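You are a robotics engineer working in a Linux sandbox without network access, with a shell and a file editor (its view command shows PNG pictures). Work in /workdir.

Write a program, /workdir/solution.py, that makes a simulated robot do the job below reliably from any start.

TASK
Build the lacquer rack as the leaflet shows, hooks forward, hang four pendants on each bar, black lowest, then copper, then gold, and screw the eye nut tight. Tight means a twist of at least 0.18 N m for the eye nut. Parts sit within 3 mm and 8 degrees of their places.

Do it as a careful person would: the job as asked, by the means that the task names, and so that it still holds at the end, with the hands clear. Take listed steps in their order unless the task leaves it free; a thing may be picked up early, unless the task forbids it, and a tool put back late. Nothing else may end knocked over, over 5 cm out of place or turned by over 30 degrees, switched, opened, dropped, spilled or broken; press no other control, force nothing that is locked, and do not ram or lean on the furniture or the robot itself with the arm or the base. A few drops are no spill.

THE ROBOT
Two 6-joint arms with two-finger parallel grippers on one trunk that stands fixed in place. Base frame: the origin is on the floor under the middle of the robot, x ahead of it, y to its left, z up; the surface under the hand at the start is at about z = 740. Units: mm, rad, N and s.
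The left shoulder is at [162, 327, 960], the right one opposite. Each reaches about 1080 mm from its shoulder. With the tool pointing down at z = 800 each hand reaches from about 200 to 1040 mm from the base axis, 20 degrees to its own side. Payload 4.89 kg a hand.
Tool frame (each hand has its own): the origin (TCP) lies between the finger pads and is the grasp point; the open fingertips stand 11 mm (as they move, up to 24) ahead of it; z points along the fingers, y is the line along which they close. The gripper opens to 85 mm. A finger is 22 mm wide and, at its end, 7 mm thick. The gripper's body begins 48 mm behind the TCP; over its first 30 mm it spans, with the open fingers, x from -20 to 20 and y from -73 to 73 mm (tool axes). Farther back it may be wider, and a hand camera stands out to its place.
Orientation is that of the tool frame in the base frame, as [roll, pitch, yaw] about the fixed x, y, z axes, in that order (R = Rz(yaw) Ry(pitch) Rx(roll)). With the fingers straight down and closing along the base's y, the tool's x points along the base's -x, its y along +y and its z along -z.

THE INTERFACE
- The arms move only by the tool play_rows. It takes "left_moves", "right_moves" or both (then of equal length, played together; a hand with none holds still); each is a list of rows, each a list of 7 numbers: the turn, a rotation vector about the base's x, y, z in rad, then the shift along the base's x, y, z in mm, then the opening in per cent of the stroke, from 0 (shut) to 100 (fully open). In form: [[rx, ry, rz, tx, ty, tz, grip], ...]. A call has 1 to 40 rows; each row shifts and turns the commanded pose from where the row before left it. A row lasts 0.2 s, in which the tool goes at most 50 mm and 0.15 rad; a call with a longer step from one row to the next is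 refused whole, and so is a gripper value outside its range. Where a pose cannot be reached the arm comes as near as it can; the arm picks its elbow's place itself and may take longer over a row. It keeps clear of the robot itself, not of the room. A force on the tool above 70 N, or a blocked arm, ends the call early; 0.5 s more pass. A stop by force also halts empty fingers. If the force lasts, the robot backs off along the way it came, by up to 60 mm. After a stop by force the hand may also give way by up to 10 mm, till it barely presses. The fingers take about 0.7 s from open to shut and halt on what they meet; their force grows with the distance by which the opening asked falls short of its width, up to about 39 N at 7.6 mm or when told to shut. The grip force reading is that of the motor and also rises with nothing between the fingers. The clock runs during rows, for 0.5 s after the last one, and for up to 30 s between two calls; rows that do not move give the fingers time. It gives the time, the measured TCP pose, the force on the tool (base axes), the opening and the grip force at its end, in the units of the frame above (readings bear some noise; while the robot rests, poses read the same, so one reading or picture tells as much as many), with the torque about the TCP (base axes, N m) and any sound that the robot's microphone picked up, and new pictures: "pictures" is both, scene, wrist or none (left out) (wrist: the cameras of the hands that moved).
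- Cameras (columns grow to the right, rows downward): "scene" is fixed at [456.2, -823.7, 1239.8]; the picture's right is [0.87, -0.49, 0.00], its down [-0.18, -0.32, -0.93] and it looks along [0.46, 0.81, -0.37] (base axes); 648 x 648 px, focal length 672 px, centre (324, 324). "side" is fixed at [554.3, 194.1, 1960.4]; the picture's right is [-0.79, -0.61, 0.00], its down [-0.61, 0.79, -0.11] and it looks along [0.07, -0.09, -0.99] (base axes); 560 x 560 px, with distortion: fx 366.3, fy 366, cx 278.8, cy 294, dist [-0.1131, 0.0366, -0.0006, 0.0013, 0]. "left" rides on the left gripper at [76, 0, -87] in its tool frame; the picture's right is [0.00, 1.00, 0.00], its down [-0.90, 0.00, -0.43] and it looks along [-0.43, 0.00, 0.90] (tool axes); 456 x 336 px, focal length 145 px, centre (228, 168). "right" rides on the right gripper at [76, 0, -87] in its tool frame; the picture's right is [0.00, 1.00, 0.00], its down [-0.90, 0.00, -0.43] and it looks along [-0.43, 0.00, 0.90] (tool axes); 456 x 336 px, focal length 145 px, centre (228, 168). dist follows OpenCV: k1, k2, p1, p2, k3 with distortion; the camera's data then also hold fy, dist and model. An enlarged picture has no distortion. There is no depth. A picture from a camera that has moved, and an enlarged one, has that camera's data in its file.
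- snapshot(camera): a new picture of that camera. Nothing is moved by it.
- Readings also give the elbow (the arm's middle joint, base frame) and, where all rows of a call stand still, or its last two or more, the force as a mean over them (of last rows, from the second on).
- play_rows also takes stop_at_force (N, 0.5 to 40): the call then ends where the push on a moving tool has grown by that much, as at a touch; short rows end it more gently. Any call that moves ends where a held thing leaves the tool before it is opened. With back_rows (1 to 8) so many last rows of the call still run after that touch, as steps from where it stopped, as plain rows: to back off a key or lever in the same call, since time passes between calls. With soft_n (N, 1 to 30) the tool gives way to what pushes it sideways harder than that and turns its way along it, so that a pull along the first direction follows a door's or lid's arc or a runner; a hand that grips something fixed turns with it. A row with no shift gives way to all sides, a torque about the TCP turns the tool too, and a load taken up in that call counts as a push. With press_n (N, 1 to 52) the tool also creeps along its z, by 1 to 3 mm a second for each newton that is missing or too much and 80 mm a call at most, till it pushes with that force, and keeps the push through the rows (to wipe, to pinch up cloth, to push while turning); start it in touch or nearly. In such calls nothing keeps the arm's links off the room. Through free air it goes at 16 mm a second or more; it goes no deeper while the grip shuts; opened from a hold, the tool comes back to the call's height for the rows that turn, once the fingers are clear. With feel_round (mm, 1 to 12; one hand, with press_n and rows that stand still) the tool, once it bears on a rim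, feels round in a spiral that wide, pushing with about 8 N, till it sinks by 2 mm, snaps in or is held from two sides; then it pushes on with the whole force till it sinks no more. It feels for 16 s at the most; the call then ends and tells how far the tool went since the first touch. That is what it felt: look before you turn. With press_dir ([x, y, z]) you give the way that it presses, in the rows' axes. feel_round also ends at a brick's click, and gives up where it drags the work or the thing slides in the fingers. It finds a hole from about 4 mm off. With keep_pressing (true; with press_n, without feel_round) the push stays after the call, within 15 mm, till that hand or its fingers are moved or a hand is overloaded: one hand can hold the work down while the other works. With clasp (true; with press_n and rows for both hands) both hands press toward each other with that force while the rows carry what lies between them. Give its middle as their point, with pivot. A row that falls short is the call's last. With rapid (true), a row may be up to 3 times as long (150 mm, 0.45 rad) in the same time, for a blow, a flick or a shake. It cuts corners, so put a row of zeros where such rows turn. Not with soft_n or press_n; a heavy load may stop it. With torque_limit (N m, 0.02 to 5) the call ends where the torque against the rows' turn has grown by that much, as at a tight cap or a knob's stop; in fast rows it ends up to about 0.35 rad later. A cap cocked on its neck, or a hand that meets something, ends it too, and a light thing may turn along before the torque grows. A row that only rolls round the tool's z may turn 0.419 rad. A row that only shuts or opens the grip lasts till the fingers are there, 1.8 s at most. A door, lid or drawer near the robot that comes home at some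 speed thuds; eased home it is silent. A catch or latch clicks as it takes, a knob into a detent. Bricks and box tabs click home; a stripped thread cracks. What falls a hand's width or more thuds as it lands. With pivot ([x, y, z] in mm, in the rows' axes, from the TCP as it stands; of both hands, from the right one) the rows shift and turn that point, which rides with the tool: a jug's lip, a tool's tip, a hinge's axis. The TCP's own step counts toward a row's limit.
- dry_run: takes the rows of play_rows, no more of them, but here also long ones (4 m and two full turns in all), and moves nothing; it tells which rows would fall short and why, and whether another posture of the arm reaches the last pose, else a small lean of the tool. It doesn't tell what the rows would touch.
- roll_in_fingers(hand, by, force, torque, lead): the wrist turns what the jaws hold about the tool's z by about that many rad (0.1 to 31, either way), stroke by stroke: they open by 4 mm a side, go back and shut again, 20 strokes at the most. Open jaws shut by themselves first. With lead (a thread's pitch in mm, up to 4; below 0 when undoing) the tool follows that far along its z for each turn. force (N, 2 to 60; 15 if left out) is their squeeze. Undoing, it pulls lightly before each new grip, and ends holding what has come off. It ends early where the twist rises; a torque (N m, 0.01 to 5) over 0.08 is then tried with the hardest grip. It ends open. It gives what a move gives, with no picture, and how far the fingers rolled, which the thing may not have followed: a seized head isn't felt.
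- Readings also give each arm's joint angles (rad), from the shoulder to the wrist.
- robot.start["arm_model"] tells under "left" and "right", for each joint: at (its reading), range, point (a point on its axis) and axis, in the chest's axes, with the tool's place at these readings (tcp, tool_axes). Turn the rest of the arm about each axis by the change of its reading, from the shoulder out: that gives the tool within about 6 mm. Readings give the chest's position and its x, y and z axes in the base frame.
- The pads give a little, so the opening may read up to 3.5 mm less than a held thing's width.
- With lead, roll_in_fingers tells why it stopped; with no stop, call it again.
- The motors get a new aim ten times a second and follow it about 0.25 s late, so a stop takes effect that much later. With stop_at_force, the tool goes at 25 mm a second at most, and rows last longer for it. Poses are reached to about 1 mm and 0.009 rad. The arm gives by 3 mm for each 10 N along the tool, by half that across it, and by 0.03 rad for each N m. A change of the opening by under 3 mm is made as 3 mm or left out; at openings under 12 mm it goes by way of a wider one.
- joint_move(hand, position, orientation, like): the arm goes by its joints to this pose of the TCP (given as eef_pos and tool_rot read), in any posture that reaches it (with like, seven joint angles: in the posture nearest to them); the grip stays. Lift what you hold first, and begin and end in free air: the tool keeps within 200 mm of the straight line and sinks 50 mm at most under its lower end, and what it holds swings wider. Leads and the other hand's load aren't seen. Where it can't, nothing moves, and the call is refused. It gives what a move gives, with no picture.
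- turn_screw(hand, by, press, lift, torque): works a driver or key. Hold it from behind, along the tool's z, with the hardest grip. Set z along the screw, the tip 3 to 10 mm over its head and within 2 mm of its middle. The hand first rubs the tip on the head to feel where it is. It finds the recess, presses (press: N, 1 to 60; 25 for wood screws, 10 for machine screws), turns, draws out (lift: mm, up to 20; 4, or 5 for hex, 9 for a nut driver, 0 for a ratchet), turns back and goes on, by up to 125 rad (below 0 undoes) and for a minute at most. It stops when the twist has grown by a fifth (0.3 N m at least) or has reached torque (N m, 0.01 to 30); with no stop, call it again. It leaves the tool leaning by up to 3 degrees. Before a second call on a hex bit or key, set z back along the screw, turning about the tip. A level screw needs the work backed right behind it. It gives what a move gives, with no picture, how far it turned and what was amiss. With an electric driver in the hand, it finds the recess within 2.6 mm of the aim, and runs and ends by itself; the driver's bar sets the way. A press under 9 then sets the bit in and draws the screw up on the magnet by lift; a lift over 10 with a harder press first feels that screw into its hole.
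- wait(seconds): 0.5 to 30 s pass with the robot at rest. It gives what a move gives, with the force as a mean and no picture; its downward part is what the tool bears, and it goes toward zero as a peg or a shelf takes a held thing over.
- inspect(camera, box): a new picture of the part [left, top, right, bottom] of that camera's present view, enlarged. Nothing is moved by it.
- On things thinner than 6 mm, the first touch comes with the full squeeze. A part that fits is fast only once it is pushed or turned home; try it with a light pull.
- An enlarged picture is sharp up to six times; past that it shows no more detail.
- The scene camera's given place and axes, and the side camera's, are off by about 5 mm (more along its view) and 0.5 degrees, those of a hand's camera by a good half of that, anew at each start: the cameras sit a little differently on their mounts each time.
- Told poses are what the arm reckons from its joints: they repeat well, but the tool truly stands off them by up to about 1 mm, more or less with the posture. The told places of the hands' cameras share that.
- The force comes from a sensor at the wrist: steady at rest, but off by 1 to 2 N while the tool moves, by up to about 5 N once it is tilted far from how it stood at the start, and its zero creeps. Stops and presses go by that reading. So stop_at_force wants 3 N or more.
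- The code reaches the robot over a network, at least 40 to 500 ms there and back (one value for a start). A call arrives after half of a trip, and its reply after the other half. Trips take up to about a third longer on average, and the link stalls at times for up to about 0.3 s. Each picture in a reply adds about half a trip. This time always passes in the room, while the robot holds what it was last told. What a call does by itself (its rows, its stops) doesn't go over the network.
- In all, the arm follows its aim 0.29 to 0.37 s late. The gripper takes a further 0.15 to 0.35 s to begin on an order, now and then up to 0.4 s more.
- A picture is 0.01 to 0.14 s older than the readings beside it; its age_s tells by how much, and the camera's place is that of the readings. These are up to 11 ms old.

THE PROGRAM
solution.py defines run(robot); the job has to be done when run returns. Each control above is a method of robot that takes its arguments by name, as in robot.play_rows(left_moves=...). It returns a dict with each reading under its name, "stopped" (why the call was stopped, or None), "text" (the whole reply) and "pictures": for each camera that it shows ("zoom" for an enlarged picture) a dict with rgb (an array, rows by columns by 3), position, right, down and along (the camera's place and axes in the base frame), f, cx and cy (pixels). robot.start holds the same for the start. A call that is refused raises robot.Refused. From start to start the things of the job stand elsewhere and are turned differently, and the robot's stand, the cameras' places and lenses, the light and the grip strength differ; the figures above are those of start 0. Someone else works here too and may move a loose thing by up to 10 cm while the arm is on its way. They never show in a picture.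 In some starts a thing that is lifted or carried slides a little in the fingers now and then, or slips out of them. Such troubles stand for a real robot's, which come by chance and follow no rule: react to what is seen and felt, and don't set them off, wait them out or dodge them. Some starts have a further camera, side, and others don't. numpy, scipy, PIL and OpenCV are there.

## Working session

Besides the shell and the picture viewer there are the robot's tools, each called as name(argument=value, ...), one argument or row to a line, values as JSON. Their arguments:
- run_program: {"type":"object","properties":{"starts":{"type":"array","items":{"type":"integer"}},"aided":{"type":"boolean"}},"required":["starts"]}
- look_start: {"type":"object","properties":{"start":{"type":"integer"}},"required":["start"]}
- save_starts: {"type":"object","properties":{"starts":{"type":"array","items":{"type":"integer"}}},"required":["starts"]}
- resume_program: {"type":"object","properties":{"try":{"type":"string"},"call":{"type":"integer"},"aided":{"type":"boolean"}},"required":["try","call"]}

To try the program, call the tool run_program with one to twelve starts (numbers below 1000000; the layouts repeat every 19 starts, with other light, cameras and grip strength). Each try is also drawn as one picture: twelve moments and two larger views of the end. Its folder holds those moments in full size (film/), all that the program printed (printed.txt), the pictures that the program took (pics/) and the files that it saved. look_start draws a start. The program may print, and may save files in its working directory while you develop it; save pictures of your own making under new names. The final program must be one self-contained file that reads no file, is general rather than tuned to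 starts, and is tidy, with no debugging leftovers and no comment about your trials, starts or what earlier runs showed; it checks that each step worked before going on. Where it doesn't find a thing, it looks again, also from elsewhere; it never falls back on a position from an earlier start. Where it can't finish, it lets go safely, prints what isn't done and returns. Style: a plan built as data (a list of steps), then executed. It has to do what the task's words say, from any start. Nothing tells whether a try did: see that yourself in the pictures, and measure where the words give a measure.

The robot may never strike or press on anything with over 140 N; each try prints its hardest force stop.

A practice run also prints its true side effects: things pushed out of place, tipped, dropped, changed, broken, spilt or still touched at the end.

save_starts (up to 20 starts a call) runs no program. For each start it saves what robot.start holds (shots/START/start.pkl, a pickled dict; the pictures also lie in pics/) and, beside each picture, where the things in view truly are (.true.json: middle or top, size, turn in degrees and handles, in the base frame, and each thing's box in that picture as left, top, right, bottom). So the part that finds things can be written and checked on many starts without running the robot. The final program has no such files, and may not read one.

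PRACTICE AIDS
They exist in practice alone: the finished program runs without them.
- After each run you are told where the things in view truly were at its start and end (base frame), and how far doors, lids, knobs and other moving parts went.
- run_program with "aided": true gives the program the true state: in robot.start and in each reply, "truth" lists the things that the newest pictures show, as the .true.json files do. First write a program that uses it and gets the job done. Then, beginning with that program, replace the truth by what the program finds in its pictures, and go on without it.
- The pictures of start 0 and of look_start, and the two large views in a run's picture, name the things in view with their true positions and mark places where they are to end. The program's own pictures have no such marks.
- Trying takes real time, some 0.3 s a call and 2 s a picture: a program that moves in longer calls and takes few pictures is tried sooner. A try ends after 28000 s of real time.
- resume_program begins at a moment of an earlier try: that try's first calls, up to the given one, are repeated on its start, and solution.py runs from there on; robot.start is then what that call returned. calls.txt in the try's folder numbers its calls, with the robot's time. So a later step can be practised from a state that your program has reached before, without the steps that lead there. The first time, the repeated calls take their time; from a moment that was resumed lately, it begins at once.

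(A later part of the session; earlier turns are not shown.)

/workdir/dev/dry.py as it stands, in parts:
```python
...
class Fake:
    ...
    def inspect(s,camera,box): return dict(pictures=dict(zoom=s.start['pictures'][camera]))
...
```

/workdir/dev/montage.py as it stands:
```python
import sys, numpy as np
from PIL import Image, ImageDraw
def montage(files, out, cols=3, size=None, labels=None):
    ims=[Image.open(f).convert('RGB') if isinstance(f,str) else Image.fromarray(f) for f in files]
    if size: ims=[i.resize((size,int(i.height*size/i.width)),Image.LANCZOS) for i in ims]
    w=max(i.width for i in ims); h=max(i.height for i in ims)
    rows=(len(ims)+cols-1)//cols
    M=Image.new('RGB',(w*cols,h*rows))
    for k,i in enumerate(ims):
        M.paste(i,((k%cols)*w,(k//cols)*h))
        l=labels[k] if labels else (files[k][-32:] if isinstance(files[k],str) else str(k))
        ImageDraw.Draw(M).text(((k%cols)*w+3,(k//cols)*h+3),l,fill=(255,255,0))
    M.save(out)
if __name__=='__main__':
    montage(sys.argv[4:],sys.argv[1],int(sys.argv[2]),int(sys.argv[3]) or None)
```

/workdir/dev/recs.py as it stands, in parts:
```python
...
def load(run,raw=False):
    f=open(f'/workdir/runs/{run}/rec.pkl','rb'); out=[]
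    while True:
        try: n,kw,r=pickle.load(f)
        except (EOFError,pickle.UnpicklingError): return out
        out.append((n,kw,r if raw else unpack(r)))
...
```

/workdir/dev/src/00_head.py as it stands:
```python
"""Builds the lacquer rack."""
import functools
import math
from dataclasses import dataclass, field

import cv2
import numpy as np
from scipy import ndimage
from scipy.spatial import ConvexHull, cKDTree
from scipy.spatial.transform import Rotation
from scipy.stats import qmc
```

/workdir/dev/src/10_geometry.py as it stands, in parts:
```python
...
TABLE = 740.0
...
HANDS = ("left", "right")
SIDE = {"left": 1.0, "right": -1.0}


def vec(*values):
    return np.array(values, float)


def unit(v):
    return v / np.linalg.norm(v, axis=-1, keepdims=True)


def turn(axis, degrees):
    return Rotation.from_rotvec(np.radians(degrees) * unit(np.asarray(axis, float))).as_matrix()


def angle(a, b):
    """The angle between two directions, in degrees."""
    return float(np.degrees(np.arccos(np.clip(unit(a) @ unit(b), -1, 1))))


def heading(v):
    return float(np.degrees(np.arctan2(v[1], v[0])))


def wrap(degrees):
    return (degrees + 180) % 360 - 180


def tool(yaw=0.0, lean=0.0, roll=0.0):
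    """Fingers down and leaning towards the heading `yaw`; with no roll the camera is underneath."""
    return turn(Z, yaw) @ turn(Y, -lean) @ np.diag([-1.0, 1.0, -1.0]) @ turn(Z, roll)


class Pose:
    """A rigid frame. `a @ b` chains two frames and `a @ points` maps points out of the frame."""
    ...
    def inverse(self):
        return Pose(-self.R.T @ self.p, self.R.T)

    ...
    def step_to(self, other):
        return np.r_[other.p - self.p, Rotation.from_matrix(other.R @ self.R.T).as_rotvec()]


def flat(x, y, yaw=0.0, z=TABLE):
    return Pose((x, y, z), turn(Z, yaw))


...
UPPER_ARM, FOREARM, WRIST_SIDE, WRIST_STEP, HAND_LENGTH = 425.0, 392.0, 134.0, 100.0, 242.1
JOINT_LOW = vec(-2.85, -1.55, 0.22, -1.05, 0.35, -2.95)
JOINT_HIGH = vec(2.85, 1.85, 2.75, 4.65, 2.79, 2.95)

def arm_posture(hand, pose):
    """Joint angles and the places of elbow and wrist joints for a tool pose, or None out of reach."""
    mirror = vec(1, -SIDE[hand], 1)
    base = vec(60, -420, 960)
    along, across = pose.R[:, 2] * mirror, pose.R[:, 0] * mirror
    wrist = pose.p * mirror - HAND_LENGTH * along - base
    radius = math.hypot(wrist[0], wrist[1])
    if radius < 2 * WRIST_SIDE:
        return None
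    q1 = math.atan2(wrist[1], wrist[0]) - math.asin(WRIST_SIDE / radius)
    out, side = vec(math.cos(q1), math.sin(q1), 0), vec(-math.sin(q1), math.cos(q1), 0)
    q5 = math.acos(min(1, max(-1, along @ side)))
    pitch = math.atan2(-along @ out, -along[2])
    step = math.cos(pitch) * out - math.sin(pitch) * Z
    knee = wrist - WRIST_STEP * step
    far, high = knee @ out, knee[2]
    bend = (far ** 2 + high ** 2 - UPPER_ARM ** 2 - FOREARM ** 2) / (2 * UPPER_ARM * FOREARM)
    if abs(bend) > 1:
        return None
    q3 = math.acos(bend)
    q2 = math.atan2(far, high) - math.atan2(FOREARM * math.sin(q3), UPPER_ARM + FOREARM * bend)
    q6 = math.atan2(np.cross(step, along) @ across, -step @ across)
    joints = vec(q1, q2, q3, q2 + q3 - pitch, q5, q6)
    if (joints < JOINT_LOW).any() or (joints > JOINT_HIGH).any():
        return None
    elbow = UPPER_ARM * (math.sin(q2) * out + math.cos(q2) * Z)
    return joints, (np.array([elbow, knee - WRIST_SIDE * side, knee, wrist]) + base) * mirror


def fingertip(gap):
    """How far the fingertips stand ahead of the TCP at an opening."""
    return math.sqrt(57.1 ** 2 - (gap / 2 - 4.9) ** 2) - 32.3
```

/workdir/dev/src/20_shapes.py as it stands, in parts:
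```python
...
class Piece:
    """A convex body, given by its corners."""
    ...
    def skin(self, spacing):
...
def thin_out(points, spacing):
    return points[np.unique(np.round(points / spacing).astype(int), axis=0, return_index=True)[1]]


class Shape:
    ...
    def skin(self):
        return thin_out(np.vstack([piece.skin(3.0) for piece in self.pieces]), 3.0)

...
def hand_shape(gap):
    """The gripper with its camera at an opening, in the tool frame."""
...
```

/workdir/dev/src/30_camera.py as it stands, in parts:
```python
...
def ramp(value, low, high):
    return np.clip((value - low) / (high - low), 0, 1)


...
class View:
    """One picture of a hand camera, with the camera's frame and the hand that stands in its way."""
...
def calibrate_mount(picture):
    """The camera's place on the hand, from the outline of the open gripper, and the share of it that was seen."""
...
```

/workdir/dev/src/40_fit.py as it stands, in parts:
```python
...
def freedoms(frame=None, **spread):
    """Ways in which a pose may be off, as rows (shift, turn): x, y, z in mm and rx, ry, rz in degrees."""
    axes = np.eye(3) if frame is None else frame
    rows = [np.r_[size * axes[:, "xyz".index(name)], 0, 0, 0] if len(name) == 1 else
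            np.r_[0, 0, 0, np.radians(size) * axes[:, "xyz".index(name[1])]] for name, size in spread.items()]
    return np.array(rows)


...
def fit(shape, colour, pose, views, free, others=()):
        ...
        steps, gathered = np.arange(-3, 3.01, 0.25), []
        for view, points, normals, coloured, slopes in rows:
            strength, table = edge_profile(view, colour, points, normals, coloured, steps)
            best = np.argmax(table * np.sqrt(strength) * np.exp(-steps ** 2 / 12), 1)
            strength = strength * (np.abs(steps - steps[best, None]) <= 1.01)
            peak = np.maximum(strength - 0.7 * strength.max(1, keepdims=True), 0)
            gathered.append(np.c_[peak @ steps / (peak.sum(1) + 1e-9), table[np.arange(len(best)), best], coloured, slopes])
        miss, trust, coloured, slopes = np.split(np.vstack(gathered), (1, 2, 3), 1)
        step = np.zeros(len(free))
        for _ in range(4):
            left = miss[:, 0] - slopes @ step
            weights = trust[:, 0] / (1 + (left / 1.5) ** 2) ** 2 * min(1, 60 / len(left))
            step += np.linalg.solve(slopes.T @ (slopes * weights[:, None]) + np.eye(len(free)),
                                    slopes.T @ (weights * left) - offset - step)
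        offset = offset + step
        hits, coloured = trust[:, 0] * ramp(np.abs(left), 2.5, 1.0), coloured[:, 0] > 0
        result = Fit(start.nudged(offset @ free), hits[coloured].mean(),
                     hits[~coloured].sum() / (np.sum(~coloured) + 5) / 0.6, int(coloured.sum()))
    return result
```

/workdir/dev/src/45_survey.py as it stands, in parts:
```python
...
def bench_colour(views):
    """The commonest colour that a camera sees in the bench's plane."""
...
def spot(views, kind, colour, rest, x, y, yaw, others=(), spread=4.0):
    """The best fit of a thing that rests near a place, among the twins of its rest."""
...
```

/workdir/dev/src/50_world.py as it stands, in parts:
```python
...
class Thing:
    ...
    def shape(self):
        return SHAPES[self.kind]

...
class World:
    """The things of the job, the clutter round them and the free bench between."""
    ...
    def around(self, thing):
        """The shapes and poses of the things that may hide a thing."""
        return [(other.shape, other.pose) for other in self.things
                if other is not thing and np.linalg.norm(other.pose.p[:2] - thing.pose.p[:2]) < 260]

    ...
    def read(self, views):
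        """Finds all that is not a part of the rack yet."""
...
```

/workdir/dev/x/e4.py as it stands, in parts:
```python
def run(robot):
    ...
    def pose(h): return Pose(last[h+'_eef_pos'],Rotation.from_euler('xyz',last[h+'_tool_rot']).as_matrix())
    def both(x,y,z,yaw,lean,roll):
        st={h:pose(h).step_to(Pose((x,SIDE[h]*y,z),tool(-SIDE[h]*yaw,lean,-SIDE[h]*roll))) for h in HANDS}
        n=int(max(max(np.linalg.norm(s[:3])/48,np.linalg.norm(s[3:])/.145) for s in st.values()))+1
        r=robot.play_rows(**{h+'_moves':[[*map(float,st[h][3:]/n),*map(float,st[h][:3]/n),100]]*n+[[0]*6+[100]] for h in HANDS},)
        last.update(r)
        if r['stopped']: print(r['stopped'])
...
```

View /workdir/dev/v/m1.png

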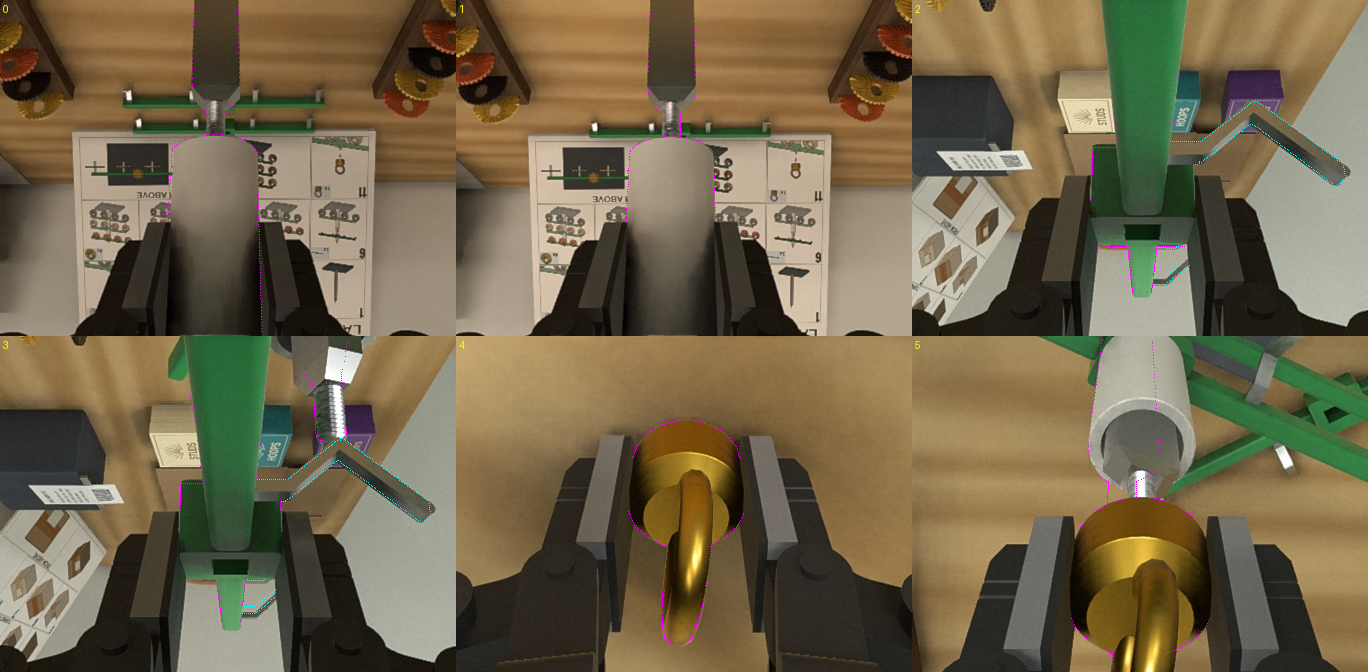

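```bash
cd /workdir; python3 - <<'EOF'
p='/workdir/dev/src/40_fit.py'; s=open(p).read()
old=s[s.index("        step = np.zeros(len(free))\n"):s.index("        hits, coloured =")]
new='''        # One more unknown widens the whole outline, as blur and exposure do.
        slopes, step = np.c_[slopes, np.ones(len(slopes))], np.zeros(len(free) + 1)
        for _ in range(4):
            left = miss[:, 0] - slopes @ step
            weights = trust[:, 0] / (1 + (left / 1.5) ** 2) ** 2 * min(1, 60 / len(left))
            step += np.linalg.solve(slopes.T @ (slopes * weights[:, None]) + np.eye(len(step)),
                                    slopes.T @ (weights * left) - np.r_[offset, 0] - step)
        offset = offset + step[:-1]
'''
s=s.replace(old,new); open(p,'w').write(s)
EOF
python3 /tmp/t9.py | cut -c1-170
cat > dev/src/55_space.py <<'EOF'


# ---------------------------------------------------------------- keeping clear

TRAVEL_ROOM = 15.0
BLOCKED = -100.0
ROW_SHIFT, ROW_TURN = 45.0, 0.125


def link_balls(hand, pose):
    """Middles and radii of balls that enclose the arm from the elbow to the gripper, or None out of reach."""
    posture = arm_posture(hand, pose)
    if posture is None:
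        return None
    (elbow, forearm, knee, wrist), along = posture[1], pose.R[:, 2]
    rods = [(elbow, forearm, 14, 58), (forearm, knee + 25 * unit(knee - forearm), 7, 52),
            (knee, wrist + 20 * unit(wrist - knee), 6, 52), (wrist - 20 * along, wrist + 70 * along, 5, 48)]
    return (np.vstack([np.linspace(a, b, count) for a, b, count, _ in rods]),
            np.concatenate([np.full(count, radius) for *_, count, radius in rods]))


def chart(hand, pose):
    """A tool pose as place, lean and yaw. Straight lines in these numbers keep the wrist within its range."""
    axis = np.cross(-Z, pose.R[:, 2])
    lean = unit(axis + 1e-12) * math.atan2(np.linalg.norm(axis), -pose.R[2, 2])
    yaw = heading(-Rotation.from_rotvec(-lean).apply(pose.R[:, 0]))
    posture = arm_posture(hand, pose, slack=0.15)
    unwound = -SIDE[hand] * np.degrees(posture[0][0] - posture[0][5]) if posture else 0.0
    return np.r_[pose.p, lean[:2], np.radians(unwound + wrap(yaw - unwound))]


def unchart(place):
    return Pose(place[:3], Rotation.from_rotvec(np.r_[place[3:5], 0]).as_matrix() @ tool(np.degrees(place[5])))


def rows_between(a, b):
    return max(np.linalg.norm((b - a)[:3]) / ROW_SHIFT, np.linalg.norm((b - a)[3:]) / ROW_TURN)


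@dataclass
class Load:
    """A shape that rides with the tool."""
    shape: Shape
    pose: Pose


class Space:
    """What one arm has to keep clear of: the bench, all on it and the other arm."""

    def __init__(self, world, hand, other_pose, without=None):
        balls, radii = link_balls(OTHER[hand], other_pose)
        spokes = np.vstack([np.eye(3), -np.eye(3)])[:, None] * (radii[:, None] + 30)
        clouds = [world.clutter, (balls + spokes).reshape(-1, 3), other_pose @ (1.3 * hand_shape(85).corners)]
        clouds += [thing.pose @ thing.shape.skin for thing in world.things if thing is not without]
        points = np.vstack(clouds)
        self.hand, self.points = hand, points[np.argsort(points[:, 0])]
        self.tall = cKDTree(thin_out(points[points[:, 2] > TABLE + 30], 8.0))

    def distance(self, shape, pose, limit):
        corners = pose @ shape.corners
        low, high = corners.min(0) - limit, corners.max(0) + limit
        near = self.points[slice(*np.searchsorted(self.points[:, 0], (low[0], high[0])))]
        near = near[(near[:, 1] > low[1]) & (near[:, 1] < high[1]) & (near[:, 2] > low[2]) & (near[:, 2] < high[2])]
        return shape.distance((near - pose.p) @ pose.R, limit)

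    def room(self, pose, gap, load=None, limit=TRAVEL_ROOM):
        """How near arm, hand and load come to anything, up to a limit. Fingers and load may come near the bench."""
        links = link_balls(self.hand, pose)
        if links is None:
            return BLOCKED
        (balls, radii), hand = links, hand_shape(round(gap))
        corners, fingers = pose @ hand.corners, hand.corners[:, 2] > -30
        if corners[fingers, 2].min() < TABLE + 0.5:
            return BLOCKED
        trunk = np.vstack([corners, balls[14:] - radii[14:, None] * X])
        room = min(limit, corners[~fingers, 2].min() - TABLE, (balls[:, 2] - radii).min() - TABLE - 10,
                   (self.tall.query(balls, distance_upper_bound=120)[0] - radii).min() - 8,
                   np.maximum(trunk[:, 0] - TRUNK_FRONT, np.abs(trunk[:, 1]) - TRUNK_SIDE).min())
        room = self.distance(hand, pose, room)
        return self.distance(load.shape, pose @ load.pose, room) if load else room

    def along(self, poses, gap):
        """The least room of the empty hand on the straight stretches through some poses."""
        room = TRAVEL_ROOM
        for a, b in zip(poses, poses[1:]):
            for share in np.linspace(1, 0, int(np.linalg.norm(b.p - a.p) / 25) + 2):
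                room = self.room(Pose(a.p + share * (b.p - a.p), a.R), gap, limit=room)
                if room <= 0:
                    return room
        return room

    def route(self, start, goal, gap, load=None, margin=TRAVEL_ROOM):
        """The poses at the corners of the quickest free way to a goal, or None."""
        @functools.lru_cache(maxsize=None)
        def room(place):
            return self.room(unchart(np.array(place)), gap, load, margin)

        @functools.lru_cache(maxsize=None)
        def passable(a, b):
            need = max(min(room(a), room(b)) - 1.5, -3)
            count = int(3 * rows_between(np.array(a), np.array(b))) + 1
            order = sorted(range(1, count), key=lambda i: -(i & -i))
            return all(room(tuple(np.add(a, np.subtract(b, a) * i / count))) >= need for i in order)

        def free(places):
            return [place for place in map(tuple, places) if room(place) >= margin]

        def exits(place):
            back, home = -unchart(place).R[:, 2], unit((ARM_BASE[self.hand] - place[:3]) * (1, 1, 0))
            rises = [0, 35, 80, 140] + [rise for rise in vec(1030, 1090) - place[2] if rise > 160 or 0 < rise < 70]
            shifts = [rise * Z for rise in rises] + [70 * back, 160 * back, 100 * home + 50 * Z, 200 * home + 120 * Z]
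            return free(place + np.r_[shift, 0, 0, 0] for shift in shifts)

        a, b = chart(self.hand, start), chart(self.hand, goal)
        ways_out, ways_in = exits(a), exits(b)
        side = SIDE[self.hand]
        stops = [np.r_[x, side * y, z, (a + b)[3:] / 2] for x in (400, 580, 740) for y in (120, 330) for z in (930, 1070)]
        stops += [np.r_[u[:3] + rise * Z, v[3:]] for u, v in ((a, b), (b, a)) for rise in (35, 90)]
        ways = [[tuple(a), out, *stop, into, tuple(b)] for stop in [()] + [(stop,) for stop in free(stops)]
                for out in ways_out for into in ways_in]
        ways = [[place for place, last in zip(way, [None] + way) if place != last] for way in ways]
        ways.sort(key=lambda way: sum(rows_between(*np.array(leg)) + 1.5 for leg in zip(way, way[1:])))
        for way in ways:
            if all(passable(*leg) for leg in zip(way, way[1:])):
                return [unchart(np.array(place)) for place in way[1:]]
        return None
EOF
python3 - <<'EOF'
p='/workdir/dev/src/10_geometry.py'; s=open(p).read()
s=s.replace('''SIDE = {"left": 1.0, "right": -1.0}
''','''SIDE = {"left": 1.0, "right": -1.0}
OTHER = {"left": "right", "right": "left"}
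''')
s=s.replace('''JOINT_LOW = vec''','''ARM_BASE = {hand: vec(60, 420 * SIDE[hand], 960) for hand in HANDS}
TRUNK_FRONT, TRUNK_SIDE = 200.0, 330.0
JOINT_LOW = vec''')
s=s.replace("def arm_posture(hand, pose):","def arm_posture(hand, pose, slack=0.0):")
s=s.replace('''    base = vec(60, -420, 960)
''','''    base = ARM_BASE["right"]
''')
s=s.replace("if (joints < JOINT_LOW).any() or (joints > JOINT_HIGH).any():","if (joints < JOINT_LOW - slack).any() or (joints > JOINT_HIGH + slack).any():")
open(p,'w').write(s)
EOF
```

```text
1 sleeve [-1.4 -0.6  1.4] 2.3 m0.34 | [-4.  -0.6 -1.5] 0.6 m0.28 | [-3.6 -0.6  2.5] 2.3 m0.37 | [-0.5 -0.2  0.4] 4.2 m0.32 | [ 1.8 -0.1  0.1] -0.4 m0.33
   post [ 3.4 -0.4  0.4] m0.70 n79 | [ 3.8 -0.4  0.2] m0.70 n79 | [ 3.4 -0.4  0.4] m0.70 n79
7 sleeve [ 0.  -0.2  1.2] 0.7 m0.38 | [-1.1 -0.2  1.5] 2.0 m0.40 | [-3.4 -0.6  2.7] 3.4 m0.42 | [-0.5 -0.2  0.4] 5.7 m0.40 | [ 2.  -0.1  0.6] -1.2 m0.41
   post [ 3.2 -0.7  0.3] m0.74 n81 | [ 3.6 -0.7  0.2] m0.74 n80 | [ 3.2 -0.7  0.3] m0.73 n81
3 bar [ 0.2 -3.6 -0.1] -0.0 m0.89 | [-0.   1.2  0.7] -0.4 m0.90 | [-0.   1.3  0.8] -0.4 m0.90 | [ 0.1 -3.3 -0.2] 0.7 m0.88 | [ 0.2 -4.1 -0.3] -0.0 m0.91
13 bar [ 0.1 -4.3 -0.7] 1.1 m0.87 | [0.  0.2 0.3] 0.0 m0.89 | [0.  0.3 0.4] 0.0 m0.89 | [ 0.1 -4.2 -0.7] 1.1 m0.87 | [ 0.2 -5.  -0.7] 0.4 m0.90
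   post [-1.5  3.6  0.5] m0.59 n84 | [-1.4  3.1  0.5] m0.56 n86 | [-1.3  2.4  0.6] m0.52 n89
24 nut [-0.1  0.7  1.8] 0.1 m0.73 | [-0.1  0.1  2.6] -0.1 m0.73 | [-0.1 -0.   2.9] -0.4 m0.74 | [-0.2  0.8  1.5] 1.0 m0.73 | [-0.1  2.   0.4] -4.5 m0.68
25 nut [-0.   0.5  2. ] 1.0 m0.75 | [-0.1  0.5  2.1] 0.3 m0.85 | [-0.  -0.2  2.9] 1.3 m0.77 | [-0.   0.6  1.8] 1.5 m0.76 | [-0.1  1.5  0.8] -0.1 m0.74
   post [ 0.4 -0.2  0.1] m0.22 n113 | [ 0.5 -0.1 -0. ] m0.21 n111 | [-2.3 -4.5 -0.1] m0.35 n119
```

```bash
cd /workdir; cat > dev/src/60_moves.py <<'EOF'


# ---------------------------------------------------------------- grips and moves

APPROACH = 75.0
LEAST_ROOM = 3.0
WORK_AREA = box((-50, 105), (-150, 150), (0, 60))   # what the rack needs, in the foot's frame


@dataclass
class Grip:
    pose: Pose       # the tool in the thing's frame
    width: float     # of the thing between the pads, or None where it will turn as the fingers shut
    opening: float   # on the way in and out
    cost: float = 0.0


def grip_at(point, rotation, behind_tips, width, opening, cost=0.0, aside=0.0):
    """A grip that has a point of the thing some way behind the fingertips."""
    in_tool = vec(aside, 0, fingertip(width or 20) - behind_tips)
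    return Grip(Pose(point - rotation @ in_tool, rotation), width, opening, cost)


def pinches():
    """Grips from any side on the nut as it lies; across the ring they stay above it."""
    lying = RESTS["nut"][0].pose
    grips = []
    for yaw, lean, roll in itertools.product(range(0, 360, 15), (0, 25, 42, 52), (0, 180)):
        askew, R = abs(wrap(2 * yaw)) / 2, tool(yaw, lean, roll)
        lowest = max(3 * math.cos(math.radians(lean)) + 8 * math.sin(math.radians(lean)), 9 if lean == 0 else 0)
        point = lying @ vec(0, 0, 5.5)
        point[2] = max(point[2], lowest + (14 if askew > 40 else 3))
        grip = grip_at(point, R, 9 if lean == 0 else 3, None, 46, askew / 10 + lean / 25)
        grips.append(Grip(lying.inverse() @ grip.pose, grip.width, grip.opening, grip.cost))
    return grips


ROLLS = (0, 180)
# For each kind: the grips that can fit it to the rack, then those that can bring it to where the former work.
GRIPS = {
    "foot": [[grip_at((0, 0, 180), tool(yaw, lean, roll), 4, 16 if yaw % 180 == 0 else 8, 36, lean / 5 + 4 * (yaw % 180 == 0))
              for yaw in (90, -90, 0, 180) for lean in (0, 14, 26) for roll in ROLLS]],
    "sleeve": [[grip_at((0, 0, 36), tool(0, lean, roll), 8, 26, 42, cost) for lean, roll, cost in ((40, 0, 0), (48, 0, 2), (54, 180, 4))],
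               [grip_at((0, 0, 36), tool(0, lean), 8, 26, 38, lean / 20) for lean in (0, 20, 40, 54) for roll in ROLLS]],
    "bar": [[grip_at((0, 0, 14.5), tool(yaw, 40), 4.5, 22, 38) for yaw in (90, -90)],
            [grip_at((0, 0, 12), tool(yaw, lean, roll), 4.5 if lean else 9, 22, 36, lean / 20)
             for yaw in (90, -90) for lean in (0, 20, 40) for roll in ROLLS] +
            [grip_at((18, y, 9.5), tool(180, lean), 0, 5, 21, 5 + abs(lean - 35) / 4) for y in HOOKS[:2] for lean in (25, 35, 42)]],
    "pendant": [[grip_at((0, 0, 0), tool(180, 15), 4.5, 50, 60, aside=-6)]],
    "nut": [[grip_at((0, 0, 3.5), tool(90), 0, 26, 44)],
            [grip_at((0, 0, 5), tool(0, 65.6, 180), 4, 26, 46), grip_at((0, 0, 5), tool(0, 56.6), 4, 26, 46, 2)],
            pinches()],
}
SPINS = [Pose(R=turn(Z, yaw)) for yaw in range(0, 360, 15)]
# The turns that leave a kind of thing looking the same.
TWINS = {"foot": SPINS[:1], "bar": SPINS[:1], "pendant": SPINS[::12], "nut": SPINS[::12],
         "sleeve": SPINS + [Pose(SLEEVE_LENGTH * Z, turn(X, 180)) @ spin for spin in SPINS]}
LIFT = {"pendant": 55.0, "foot": 35.0}
ALMOST_UPRIGHT = Pose(R=turn(Y, 13))


def backed(pose, distance):
    return pose + -distance * pose.R[:, 2]


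def way_in(kind, seat):
    """The poses through which a thing comes to its seat in the rack."""
    if kind == "pendant":
        hole = ((75, 15), (44, 14.5), (33, 13), (21, 4), (20.5, -2.5))
        return [seat @ Pose(vec(forward, 0, height - EYE_HEIGHT) - HUNG) for forward, height in hole]
    return [seat + (35 if kind == "foot" else TABLE + STUD_TOP + 4 - seat.p[2]) * Z, seat]


def way_out(kind, pose):
    """Where the hand goes when it has let go of a thing in the rack."""
    if kind == "pendant":
        return pose + (20 * Z - 50 * unit(pose.R[:, 2] * (1, 1, 0)))
    return backed(pose, APPROACH)


@dataclass
class Move:
    thing: Thing
    hand: str
    grip: Grip
    twin: Pose           # the turn of the thing's frame that the grip refers to
    score: float
    target: Pose = None  # where the thing is to go
    final: bool = False  # whether that is its seat in the rack


def strain(hand, pose):
    """A cost for postures near the arm's limits."""
    joints = arm_posture(hand, pose)[0]
    return 3 * ramp(np.minimum(joints - JOINT_LOW, JOINT_HIGH - joints), 0.5, 0).max()


class Planner:
    """Chooses hand, grip and target for one thing."""

    def __init__(self, world, thing, hand_poses):
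        self.world, self.thing, self.kind = world, thing, thing.kind
        self.spaces = {hand: Space(world, hand, hand_poses[OTHER[hand]], thing) for hand in HANDS}

    def pick_room(self, hand, grip, pose):
        """The room for gripping the thing at a pose, or for leaving it there."""
        at, space = pose @ grip.pose, self.spaces[hand]
        if at.R[2, 2] > -0.5:
            return BLOCKED
        room = space.room(at, grip.width or 20)
        if room >= LEAST_ROOM:
            room = min(room, space.along([backed(at, APPROACH), at], grip.opening))
        if room >= LEAST_ROOM:
            room = space.room(at + LIFT.get(self.kind, 20) * Z, grip.width or 20, limit=room)
        return room

    def picks(self, grips, pose):
        for hand, grip, twin in itertools.product(HANDS, grips, TWINS[self.kind]):
            room = self.pick_room(hand, grip, pose @ twin)
            if room >= LEAST_ROOM:
                score = min(room, 12) - grip.cost - strain(hand, pose @ twin @ grip.pose)
                yield Move(self.thing, hand, grip, twin, score - (SIDE[hand] * pose.p[1] < 0))

    def best_picks(self, grips):
        return sorted(self.picks(grips, self.thing.pose), key=lambda move: -move.score)

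    def seatings(self, hand, grip, seat):
        """Scores and poses of the ways to bring the thing to its seat with a grip."""
        space = self.spaces[hand]
        for twin in SPINS if self.kind in ("sleeve", "nut") else SPINS[:1]:
            poses = [pose @ twin @ grip.pose for pose in way_in(self.kind, seat)]
            room = space.along(poses, grip.width)
            if room >= LEAST_ROOM:
                room = min(room, space.along([way_out(self.kind, poses[-1]), poses[-1]], grip.opening))
            if room >= LEAST_ROOM:
                facing = abs(wrap(np.degrees(chart(hand, poses[0])[5])))
                yield min(room, 12) - max(strain(hand, pose) for pose in poses) - facing / 60, seat @ twin

    def direct(self, seat):
        """The best move that takes the thing from where it is to its seat, or None."""
        moves, seatings = [], {}
        for move in self.best_picks(GRIPS[self.kind][0]):
            key = move.hand, id(move.grip)
            if key not in seatings:
                seatings[key] = max(self.seatings(move.hand, move.grip, seat), key=lambda pair: pair[0], default=None)
                if seatings[key]:
                    score, target = seatings[key]
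                    way = np.linalg.norm((target.p - self.thing.pose.p)[:2])
                    moves.append(replace(move, score=move.score + score - way / 80, target=target, final=True))
        return max(moves, key=lambda move: move.score, default=None)

    def free_places(self, lie, site):
        """Poses on free bench outside the rack's site for the thing as it is turned in `lie`, the nearest first."""
        taken = [thing.pose @ thing.shape.skin for thing in self.world.things if thing is not self.thing]
        taken = np.vstack(taken + [site @ Piece(WORK_AREA).skin(6.0)])
        away = cKDTree(thin_out(taken[:, :2], 5.0)).query(FLOOR[..., :2], distance_upper_bound=100)[0]
        away = np.minimum(away, self.world.elbow_room - 20)
        outline_ = thin_out((self.thing.shape.skin @ lie.T)[:, :2], 10.0)
        middles = FLOOR[::4, ::4][away[::4, ::4] > 30]
        places = []
        for yaw in range(0, 360, 30):
            cells = (middles[:, None, :2] + outline_ @ turn(Z, yaw)[:2, :2].T - FLOOR[0, 0, :2]) / (3 * CELL)
            room = ndimage.map_coordinates(away, np.moveaxis(cells, -1, 0), order=0).min(1)
            cost = np.linalg.norm(middles - self.thing.pose.p, axis=1) + abs(wrap(yaw)) / 3 - 4 * np.minimum(room, 50)
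            places += [(c, Pose(middle, turn(Z, yaw) @ lie)) for c, middle, r in zip(cost, middles, room) if r > 24]
        return [pose for _, pose in sorted(places, key=lambda pair: pair[0])]

    def resting(self, pose, grip):
        """The pose raised or lowered till the thing, or else a finger, comes down on the bench."""
        lowest = min((pose @ self.thing.shape.corners)[:, 2].min(),
                     (pose @ grip.pose @ hand_shape(round(grip.width or 20)).corners)[:, 2].min() - 1)
        return pose + (TABLE - lowest) * Z

    def relocation(self, site, level):
        """A move with grips of a level to a free place where grips of the level before work, or None."""
        stand_up = self.kind == "nut" and level == 1
        wanted = GRIPS[self.kind][max(level - 1, 0)]
        if level <= 1 and self.kind == "bar":
            seat = site @ Pose((0, 0, PLATE_TOP + SLEEVE_LENGTH))
            fits = {(hand, id(grip)) for hand in HANDS for grip in wanted if any(self.seatings(hand, grip, seat))}
        else:
            fits = {(hand, id(grip)) for hand in HANDS for grip in wanted}
        for move in self.best_picks(GRIPS[self.kind][level])[:4]:
            lie = (self.thing.pose @ move.twin).R
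            for place in self.free_places(ALMOST_UPRIGHT.R if stand_up else lie, site)[:1500]:
                target = self.resting(place, move.grip)
                if arm_posture(move.hand, target @ move.grip.pose, slack=-0.2) is None:
                    continue
                rest = flat(*target.p[:2]) if stand_up else target
                onward = (pick for pick in self.picks(wanted, rest) if (pick.hand, id(pick.grip)) in fits)
                if self.pick_room(move.hand, move.grip, target) >= 7 and any(pick.score > 9 for pick in onward):
                    return replace(move, target=target)
        return None
EOF
sed -i 's/^import functools$/import functools\nimport itertools/; s/from dataclasses import dataclass, field/from dataclasses import dataclass, replace/' dev/src/00_head.py
python3 - <<'EOF'
exec(open('/workdir/dev/common.py').read())
print(fingertip(26),fingertip(22),fingertip(50),fingertip(8))
EOF
```

```text
24.222561866921787 24.473233129706472 21.145299138464935 24.79290673980438
```

```bash
cd /workdir; python3 - <<'EOF'
p='/workdir/dev/src/60_moves.py'; s=open(p).read()
s=s.replace("tool(0, lean, roll), 8, 26, 42, cost)","tool(0, lean, roll), 10, 26, 42, cost)")
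s=s.replace("[grip_at((0, 0, 36), tool(0, lean), 8, 26, 38, lean / 20)","[grip_at((0, 0, 36), tool(0, lean, roll), 6, 26, 38, lean / 20)")
s=s.replace("tool(yaw, 40), 4.5, 22, 38)","tool(yaw, 40), 6.5, 22, 38)")
s=s.replace('''    "nut": [[grip_at((0, 0, 3.5), tool(90), 0, 26, 44)],
            [grip_at((0, 0, 5), tool(0, 65.6, 180), 4, 26, 46), grip_at((0, 0, 5), tool(0, 56.6), 4, 26, 46, 2)],
''','''    "nut": [[grip_at((0, 0, 4.5), tool(90), 0, 26, 44)],
            [grip_at((0, 0, 5), tool(0, 65.6, 180), 4, 26, 46), grip_at((0, 0, 5), tool(0, 56.6), 4, 26, 46, 2)] +
            [grip_at((0, 0, 4 + lean / 6), tool(90, lean, roll), 0, 26, 44, lean / 20) for lean in (0, 20, 40) for roll in ROLLS],
''')
s=s.replace('''        stand_up = self.kind == "nut" and level == 1
        wanted = GRIPS[self.kind][max(level - 1, 0)]
        if level <= 1 and self.kind == "bar":''','''        stand_up = self.kind == "nut" and level == 1 and self.thing.pose.R[2, 2] < 0.5
        wanted = GRIPS[self.kind][level - 1]
        if self.kind == "bar":''')
open(p,'w').write(s)
EOF
cat > dev/src/70_arm.py <<'EOF'


# ---------------------------------------------------------------- the arms in motion

STROKE = 85.0


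class Trouble(Exception):
    """A step didn't go as it should; it is tried again after a new look."""


class Arm:
    """One arm with its gripper and camera."""

    def __init__(self, robot, hand, readings):
        self.robot, self.hand, self.readings = robot, hand, readings
        self.lens = robot.start["pictures"][hand]
        self.opening, self.mount, self.bench = STROKE, NOMINAL_MOUNT, None

    @property
    def pose(self):
        turned_by = Rotation.from_euler("xyz", self.readings[f"{self.hand}_tool_rot"])
        return Pose(self.readings[f"{self.hand}_eef_pos"], turned_by.as_matrix())

    @property
    def gap(self):
        return self.readings[f"{self.hand}_finger_gap"]

    def call(self, control, **arguments):
        """Runs a control of the robot and tells why it stopped, if it did."""
        try:
            reply = getattr(self.robot, control)(**arguments)
        except self.robot.Refused as refusal:
            raise Trouble(f"{control} was refused: {refusal}") from None
        self.readings.update(reply)
        return reply["stopped"]

    def row(self, step=np.zeros(6)):
        return [*map(float, step[3:]), *map(float, step[:3]), min(100.0, 100 * self.opening / STROKE)]

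    def rows(self, poses, pace=1.0, pause=True):
        """Rows that lead through poses on straight stretches."""
        rows, here = [], self.pose
        for pose in poses:
            a, b = chart(self.hand, here), chart(self.hand, pose)
            for place in np.linspace(a, b, int(rows_between(a, b) / pace) + 2)[1:]:
                rows.append(self.row(here.step_to(unchart(place))))
                here = unchart(place)
            rows += [self.row()] * pause
        return rows

    def play(self, rows, **options):
        for first in range(0, len(rows), 40):
            if stopped := self.call("play_rows", **{f"{self.hand}_moves": rows[first:first + 40]}, **options):
                return stopped
        return None

    def go(self, poses, pace=1.0):
        """Moves through free air."""
        stopped = self.play(self.rows(poses, pace))
        if stopped or np.linalg.norm(self.pose.p - poses[-1].p) > 12:
            raise Trouble(f"the {self.hand} hand didn't get there: {stopped or 'out of reach'}")

    def feel(self, poses, force, pace=0.25):
        """Moves gently, up to a touch."""
        return self.play(self.rows(poses, pace, pause=False), stop_at_force=force)

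    def set_opening(self, opening):
        self.opening = opening
        self.play([self.row()])

    def enlarge(self, box_):
        return self.robot.inspect(camera=self.hand, box=[int(round(edge)) for edge in box_])["pictures"]["zoom"]

    def view(self, box_):
        return View(self.enlarge(box_), self.pose @ self.mount, self.pose, self.gap, self.bench)

    def look(self, points, margin=12.0):
        """A view that is enlarged round some points."""
        local = (self.pose @ self.mount).inverse() @ points
        depth = np.maximum(local[:, 2:], 20)
        pixels = np.vstack([(local[:, :2] + side * margin) / depth for side in (-1, 1)])
        pixels = np.clip(pixels * self.lens["f"] + (self.lens["cx"], self.lens["cy"]), 0, PICTURE_SIZE)
        finest = min(6.0, np.median(depth) / FINEST_PIXEL / self.lens["f"])
        size = PICTURE_SIZE * min(1.0, max(1 / finest, *(np.ptp(pixels, axis=0) / PICTURE_SIZE)))
        corner = np.clip((pixels.min(0) + pixels.max(0) - size) / 2, 0, PICTURE_SIZE - size)
        return self.view([*corner, *(corner + size)])

    def calibrate(self):
        """Finds the camera's place on the hand; the fingers must be open."""
        mount, quality = calibrate_mount(self.enlarge((114, 140, 342, 308)))
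        if quality > self.calibration:
            self.mount, self.calibration = mount, quality
EOF
python3 - <<'EOF'
p='/workdir/dev/src/70_arm.py'; s=open(p).read()
s=s.replace("self.opening, self.mount, self.bench = STROKE, NOMINAL_MOUNT, None","self.opening, self.mount, self.calibration, self.bench = STROKE, NOMINAL_MOUNT, 0.0, None")
s=s.replace("STROKE = 85.0\n","STROKE = 85.0\nFINEST_PIXEL = 0.3   # mm; the shapes aren't known any better\n")
open(p,'w').write(s)
EOF
cat > dev/src/80_job.py <<'EOF'


# ---------------------------------------------------------------- the job

# Places of the right hand (x, y, z, yaw, lean, roll); the left one mirrors them. The first is also where they wait.
LOOKOUTS = ((500, -410, 1050, 0, 0, 0), (510, -160, 1050, 0, 0, 0), (730, -160, 1050, 0, 0, 0),
            (720, -430, 1050, 0, 0, 0), (880, -430, 1080, 0, 20, -140), (860, -170, 1080, 15, 20, -140))
LOOKOUT_SHIFTS = ((0, 0, 0), (-45, -35, 10), (-20, 25, 25))
TIGHT = 0.28
TRIES = 7


def lookout(hand, place, shift=(0, 0, 0)):
    x, y, z, yaw, lean, roll = place
    mirror = -SIDE[hand]
    return Pose((vec(x, y, z) + shift) * (1, mirror, 1), tool(mirror * yaw, lean, mirror * roll))


class Job:
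    """Carries out the steps of the plan."""

    def __init__(self, robot):
        readings = dict(robot.start)
        self.arms = {hand: Arm(robot, hand, readings) for hand in HANDS}
        self.world, self.site, self.surveys = World(), None, 0
        self.carrying = None   # the move whose thing is in a hand

    # ------------------------------------------------ getting about

    @property
    def foot(self):
        return self.world.all("foot")[0]

    def space(self, hand, without=None):
        return Space(self.world, hand, self.arms[OTHER[hand]].pose, without)

    def planner(self, thing):
        return Planner(self.world, thing, {hand: lookout(hand, LOOKOUTS[0]) for hand in HANDS})

    def travel(self, arm, goal, opening=None, first=(), held=None):
        """Takes a free way to a pose, after some fixed first poses; `held` is the carried thing's pose in the tool."""
        thing = self.carrying.thing if held else None
        heavy = bool(thing) and thing.kind == "foot"
        gap = arm.gap if opening is None else opening
        way = self.space(arm.hand, thing).route((arm.pose, *first)[-1], goal, gap, held and Load(thing.shape, held),
                                                TRAVEL_ROOM + 12 * heavy)
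        if way is None:
            raise Trouble(f"there is no free way for the {arm.hand} hand")
        if opening is not None:
            arm.opening = opening
        arm.go([*first, *way], 0.5 if heavy else 1.0)

    def park(self, hand):
        arm, home = self.arms[hand], lookout(hand, LOOKOUTS[0])
        if np.linalg.norm(arm.pose.p - home.p) > 15:
            self.travel(arm, home)

    def move_both(self, poses):
        rows = {hand: self.arms[hand].rows([poses[hand]]) for hand in HANDS}
        length = max(map(len, rows.values()))
        moves = {f"{hand}_moves": rows[hand] + [self.arms[hand].row()] * (length - len(rows[hand])) for hand in HANDS}
        if stopped := self.arms["left"].call("play_rows", **moves):
            raise Trouble(f"the hands didn't get to their lookouts: {stopped}")

    # ------------------------------------------------ looking

    def survey(self):
        """Looks over the whole bench with both hands, from other places each time."""
        shift = LOOKOUT_SHIFTS[self.surveys % len(LOOKOUT_SHIFTS)]
        self.surveys += 1
        views = {hand: [] for hand in HANDS}
        for arm in self.arms.values():
            arm.opening = STROKE
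        for place in LOOKOUTS:
            self.move_both({hand: lookout(hand, place, shift) for hand in HANDS})
            for hand, arm in self.arms.items():
                if arm.calibration < 0.75:
                    arm.calibrate()
                views[hand].append(arm.view((85, 0, 370, 210)))
        for place in LOOKOUTS[4], LOOKOUTS[0]:
            self.move_both({hand: lookout(hand, place) for hand in HANDS})
        for hand, arm in self.arms.items():
            arm.bench = bench_colour(views[hand])
            for view in views[hand]:
                view.camera, view.bench = view.hand_pose @ arm.mount, arm.bench
        self.world.read(views["left"] + views["right"])

    def refit(self, thing, views, free, least=0.5):
        """Measures a thing anew and tells whether it was seen."""
        found = fit(thing.shape, thing.colour, thing.pose, views, free, self.world.around(thing))
        if found.match >= least:
            thing.pose = found.pose
        return found.match >= least

    def see_resting(self, arm, thing, spread=3.0):
        """Measures a thing that rests on the bench or in its slot."""
        size = np.linalg.norm(thing.shape.corners[:, :2], axis=1).max()
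        free = freedoms(x=spread, y=spread, rz=min(np.degrees(spread / size), 2 * spread))
        if thing.kind == "pendant":
            free = freedoms(thing.pose.R, x=1.5, y=2, z=0.5, rx=3, ry=2)
        elif thing.kind == "sleeve" and abs(thing.pose.R[2, 2]) > 0.5:
            free = free[:2]
        return self.refit(thing, [arm.look(thing.pose @ thing.shape.corners, 10 + 2 * spread)], free)

    def see_held(self, arm, move, held):
        """Where the thing sits between the fingers now."""
        thing, at = move.thing, arm.pose
        if arm.gap < move.grip.width - 4:
            raise Trouble(f"the {thing.name} has left the fingers")
        thing.pose = at @ held
        free = freedoms(at.R, x=1.5, z=1.5, ry=2.5)
        if thing.kind in ("nut", "pendant"):
            free = np.vstack([free, freedoms(thing.pose.R, **{"rz" if thing.kind == "nut" else "rx": 3})])
        self.refit(thing, [arm.look(thing.pose @ thing.shape.corners)], free)
        return at.inverse() @ thing.pose

    def see_post(self, arm, thing):
        """How far the post's top stands from where it is believed to be."""
        foot = self.foot.pose
        view = arm.look(foot @ box((-8, 8), (-8, 8), (POST_TOP - 25, STUD_TOP)))
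        others = [(other.shape, other.pose) for other in self.world.things if other is thing or other.placed]
        others = [(shape, pose) for shape, pose in others if shape is not SHAPES["foot"]]
        across = unit(np.cross(Z, foot.p - view.camera.p))
        found = fit(SHAPES["post"], "steel", foot, [view], np.array([np.r_[1.5 * across, 0, 0, 0], np.r_[0.7 * Z, 0, 0, 0]]), others)
        return (found.pose.p - foot.p) * (1, 1, 0) * (found.match > 0.35)

    # ------------------------------------------------ picking up and putting down

    def pick(self, move):
        """Grips a thing and gives its pose in the tool frame."""
        arm, thing, grip = self.arms[move.hand], move.thing, move.grip
        self.park(OTHER[move.hand])
        thing.pose = thing.pose @ move.twin
        self.travel(arm, backed(thing.pose @ grip.pose, APPROACH), grip.opening)
        if not self.see_resting(arm, thing):
            raise Trouble(f"the {thing.name} isn't where it was")
        at = thing.pose @ grip.pose
        arm.feel([backed(at, APPROACH - 25), at], 10)
        if np.linalg.norm(arm.pose.p - at.p) > 2.5:
            raise Trouble(f"something is in the way at the {thing.name}")
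        arm.set_opening(0)
        if abs(arm.gap - grip.width) > 3.5 if grip.width else arm.gap < 4:
            arm.set_opening(grip.opening)
            raise Trouble(f"the fingers missed the {thing.name}")
        self.carrying = move
        return grip.pose.inverse()

    def carry(self, move, held, pose):
        arm = self.arms[move.hand]
        self.travel(arm, pose @ held.inverse(), first=[arm.pose + LIFT.get(move.thing.kind, 20) * Z], held=held)

    def let_go(self, move, held):
        arm = self.arms[move.hand]
        move.thing.pose = arm.pose @ held
        arm.set_opening(move.grip.opening)
        self.carrying = None

    def put_down(self, move, held):
        arm, thing = self.arms[move.hand], move.thing
        at = move.target @ held.inverse()
        self.carry(move, held, move.target + (35 if thing.kind == "foot" else 25) * Z)
        if thing.kind == "foot":
            arm.go([at + arm.pose.p - (at.p + 35 * Z) * 0 - at.p * 0 if False else at], 0.15)
        else:
            arm.feel([at + -1.0 * Z], 5)
            if arm.pose.p[2] > at.p[2] + 5:
                raise Trouble(f"something is under the {thing.name}")
            arm.go([arm.pose + 0.7 * Z])
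        self.let_go(move, held)
        arm.go([backed(arm.pose, APPROACH)])
        rest = min(RESTS[thing.kind], key=lambda rest: angle(rest.pose.R[2], move.target.R[2]))
        middle = move.target @ rest.pose.inverse()
        view = arm.look(move.target @ thing.shape.corners, 35)
        found = spot([view], thing.kind, thing.colour, rest, *middle.p[:2], heading(middle.R[:, 0]), self.world.around(thing), 5)
        if found.match < 0.5:
            raise Trouble(f"the {thing.name} didn't stay where it was put")
        thing.pose = found.pose
EOF
```

```text
(no output)
```

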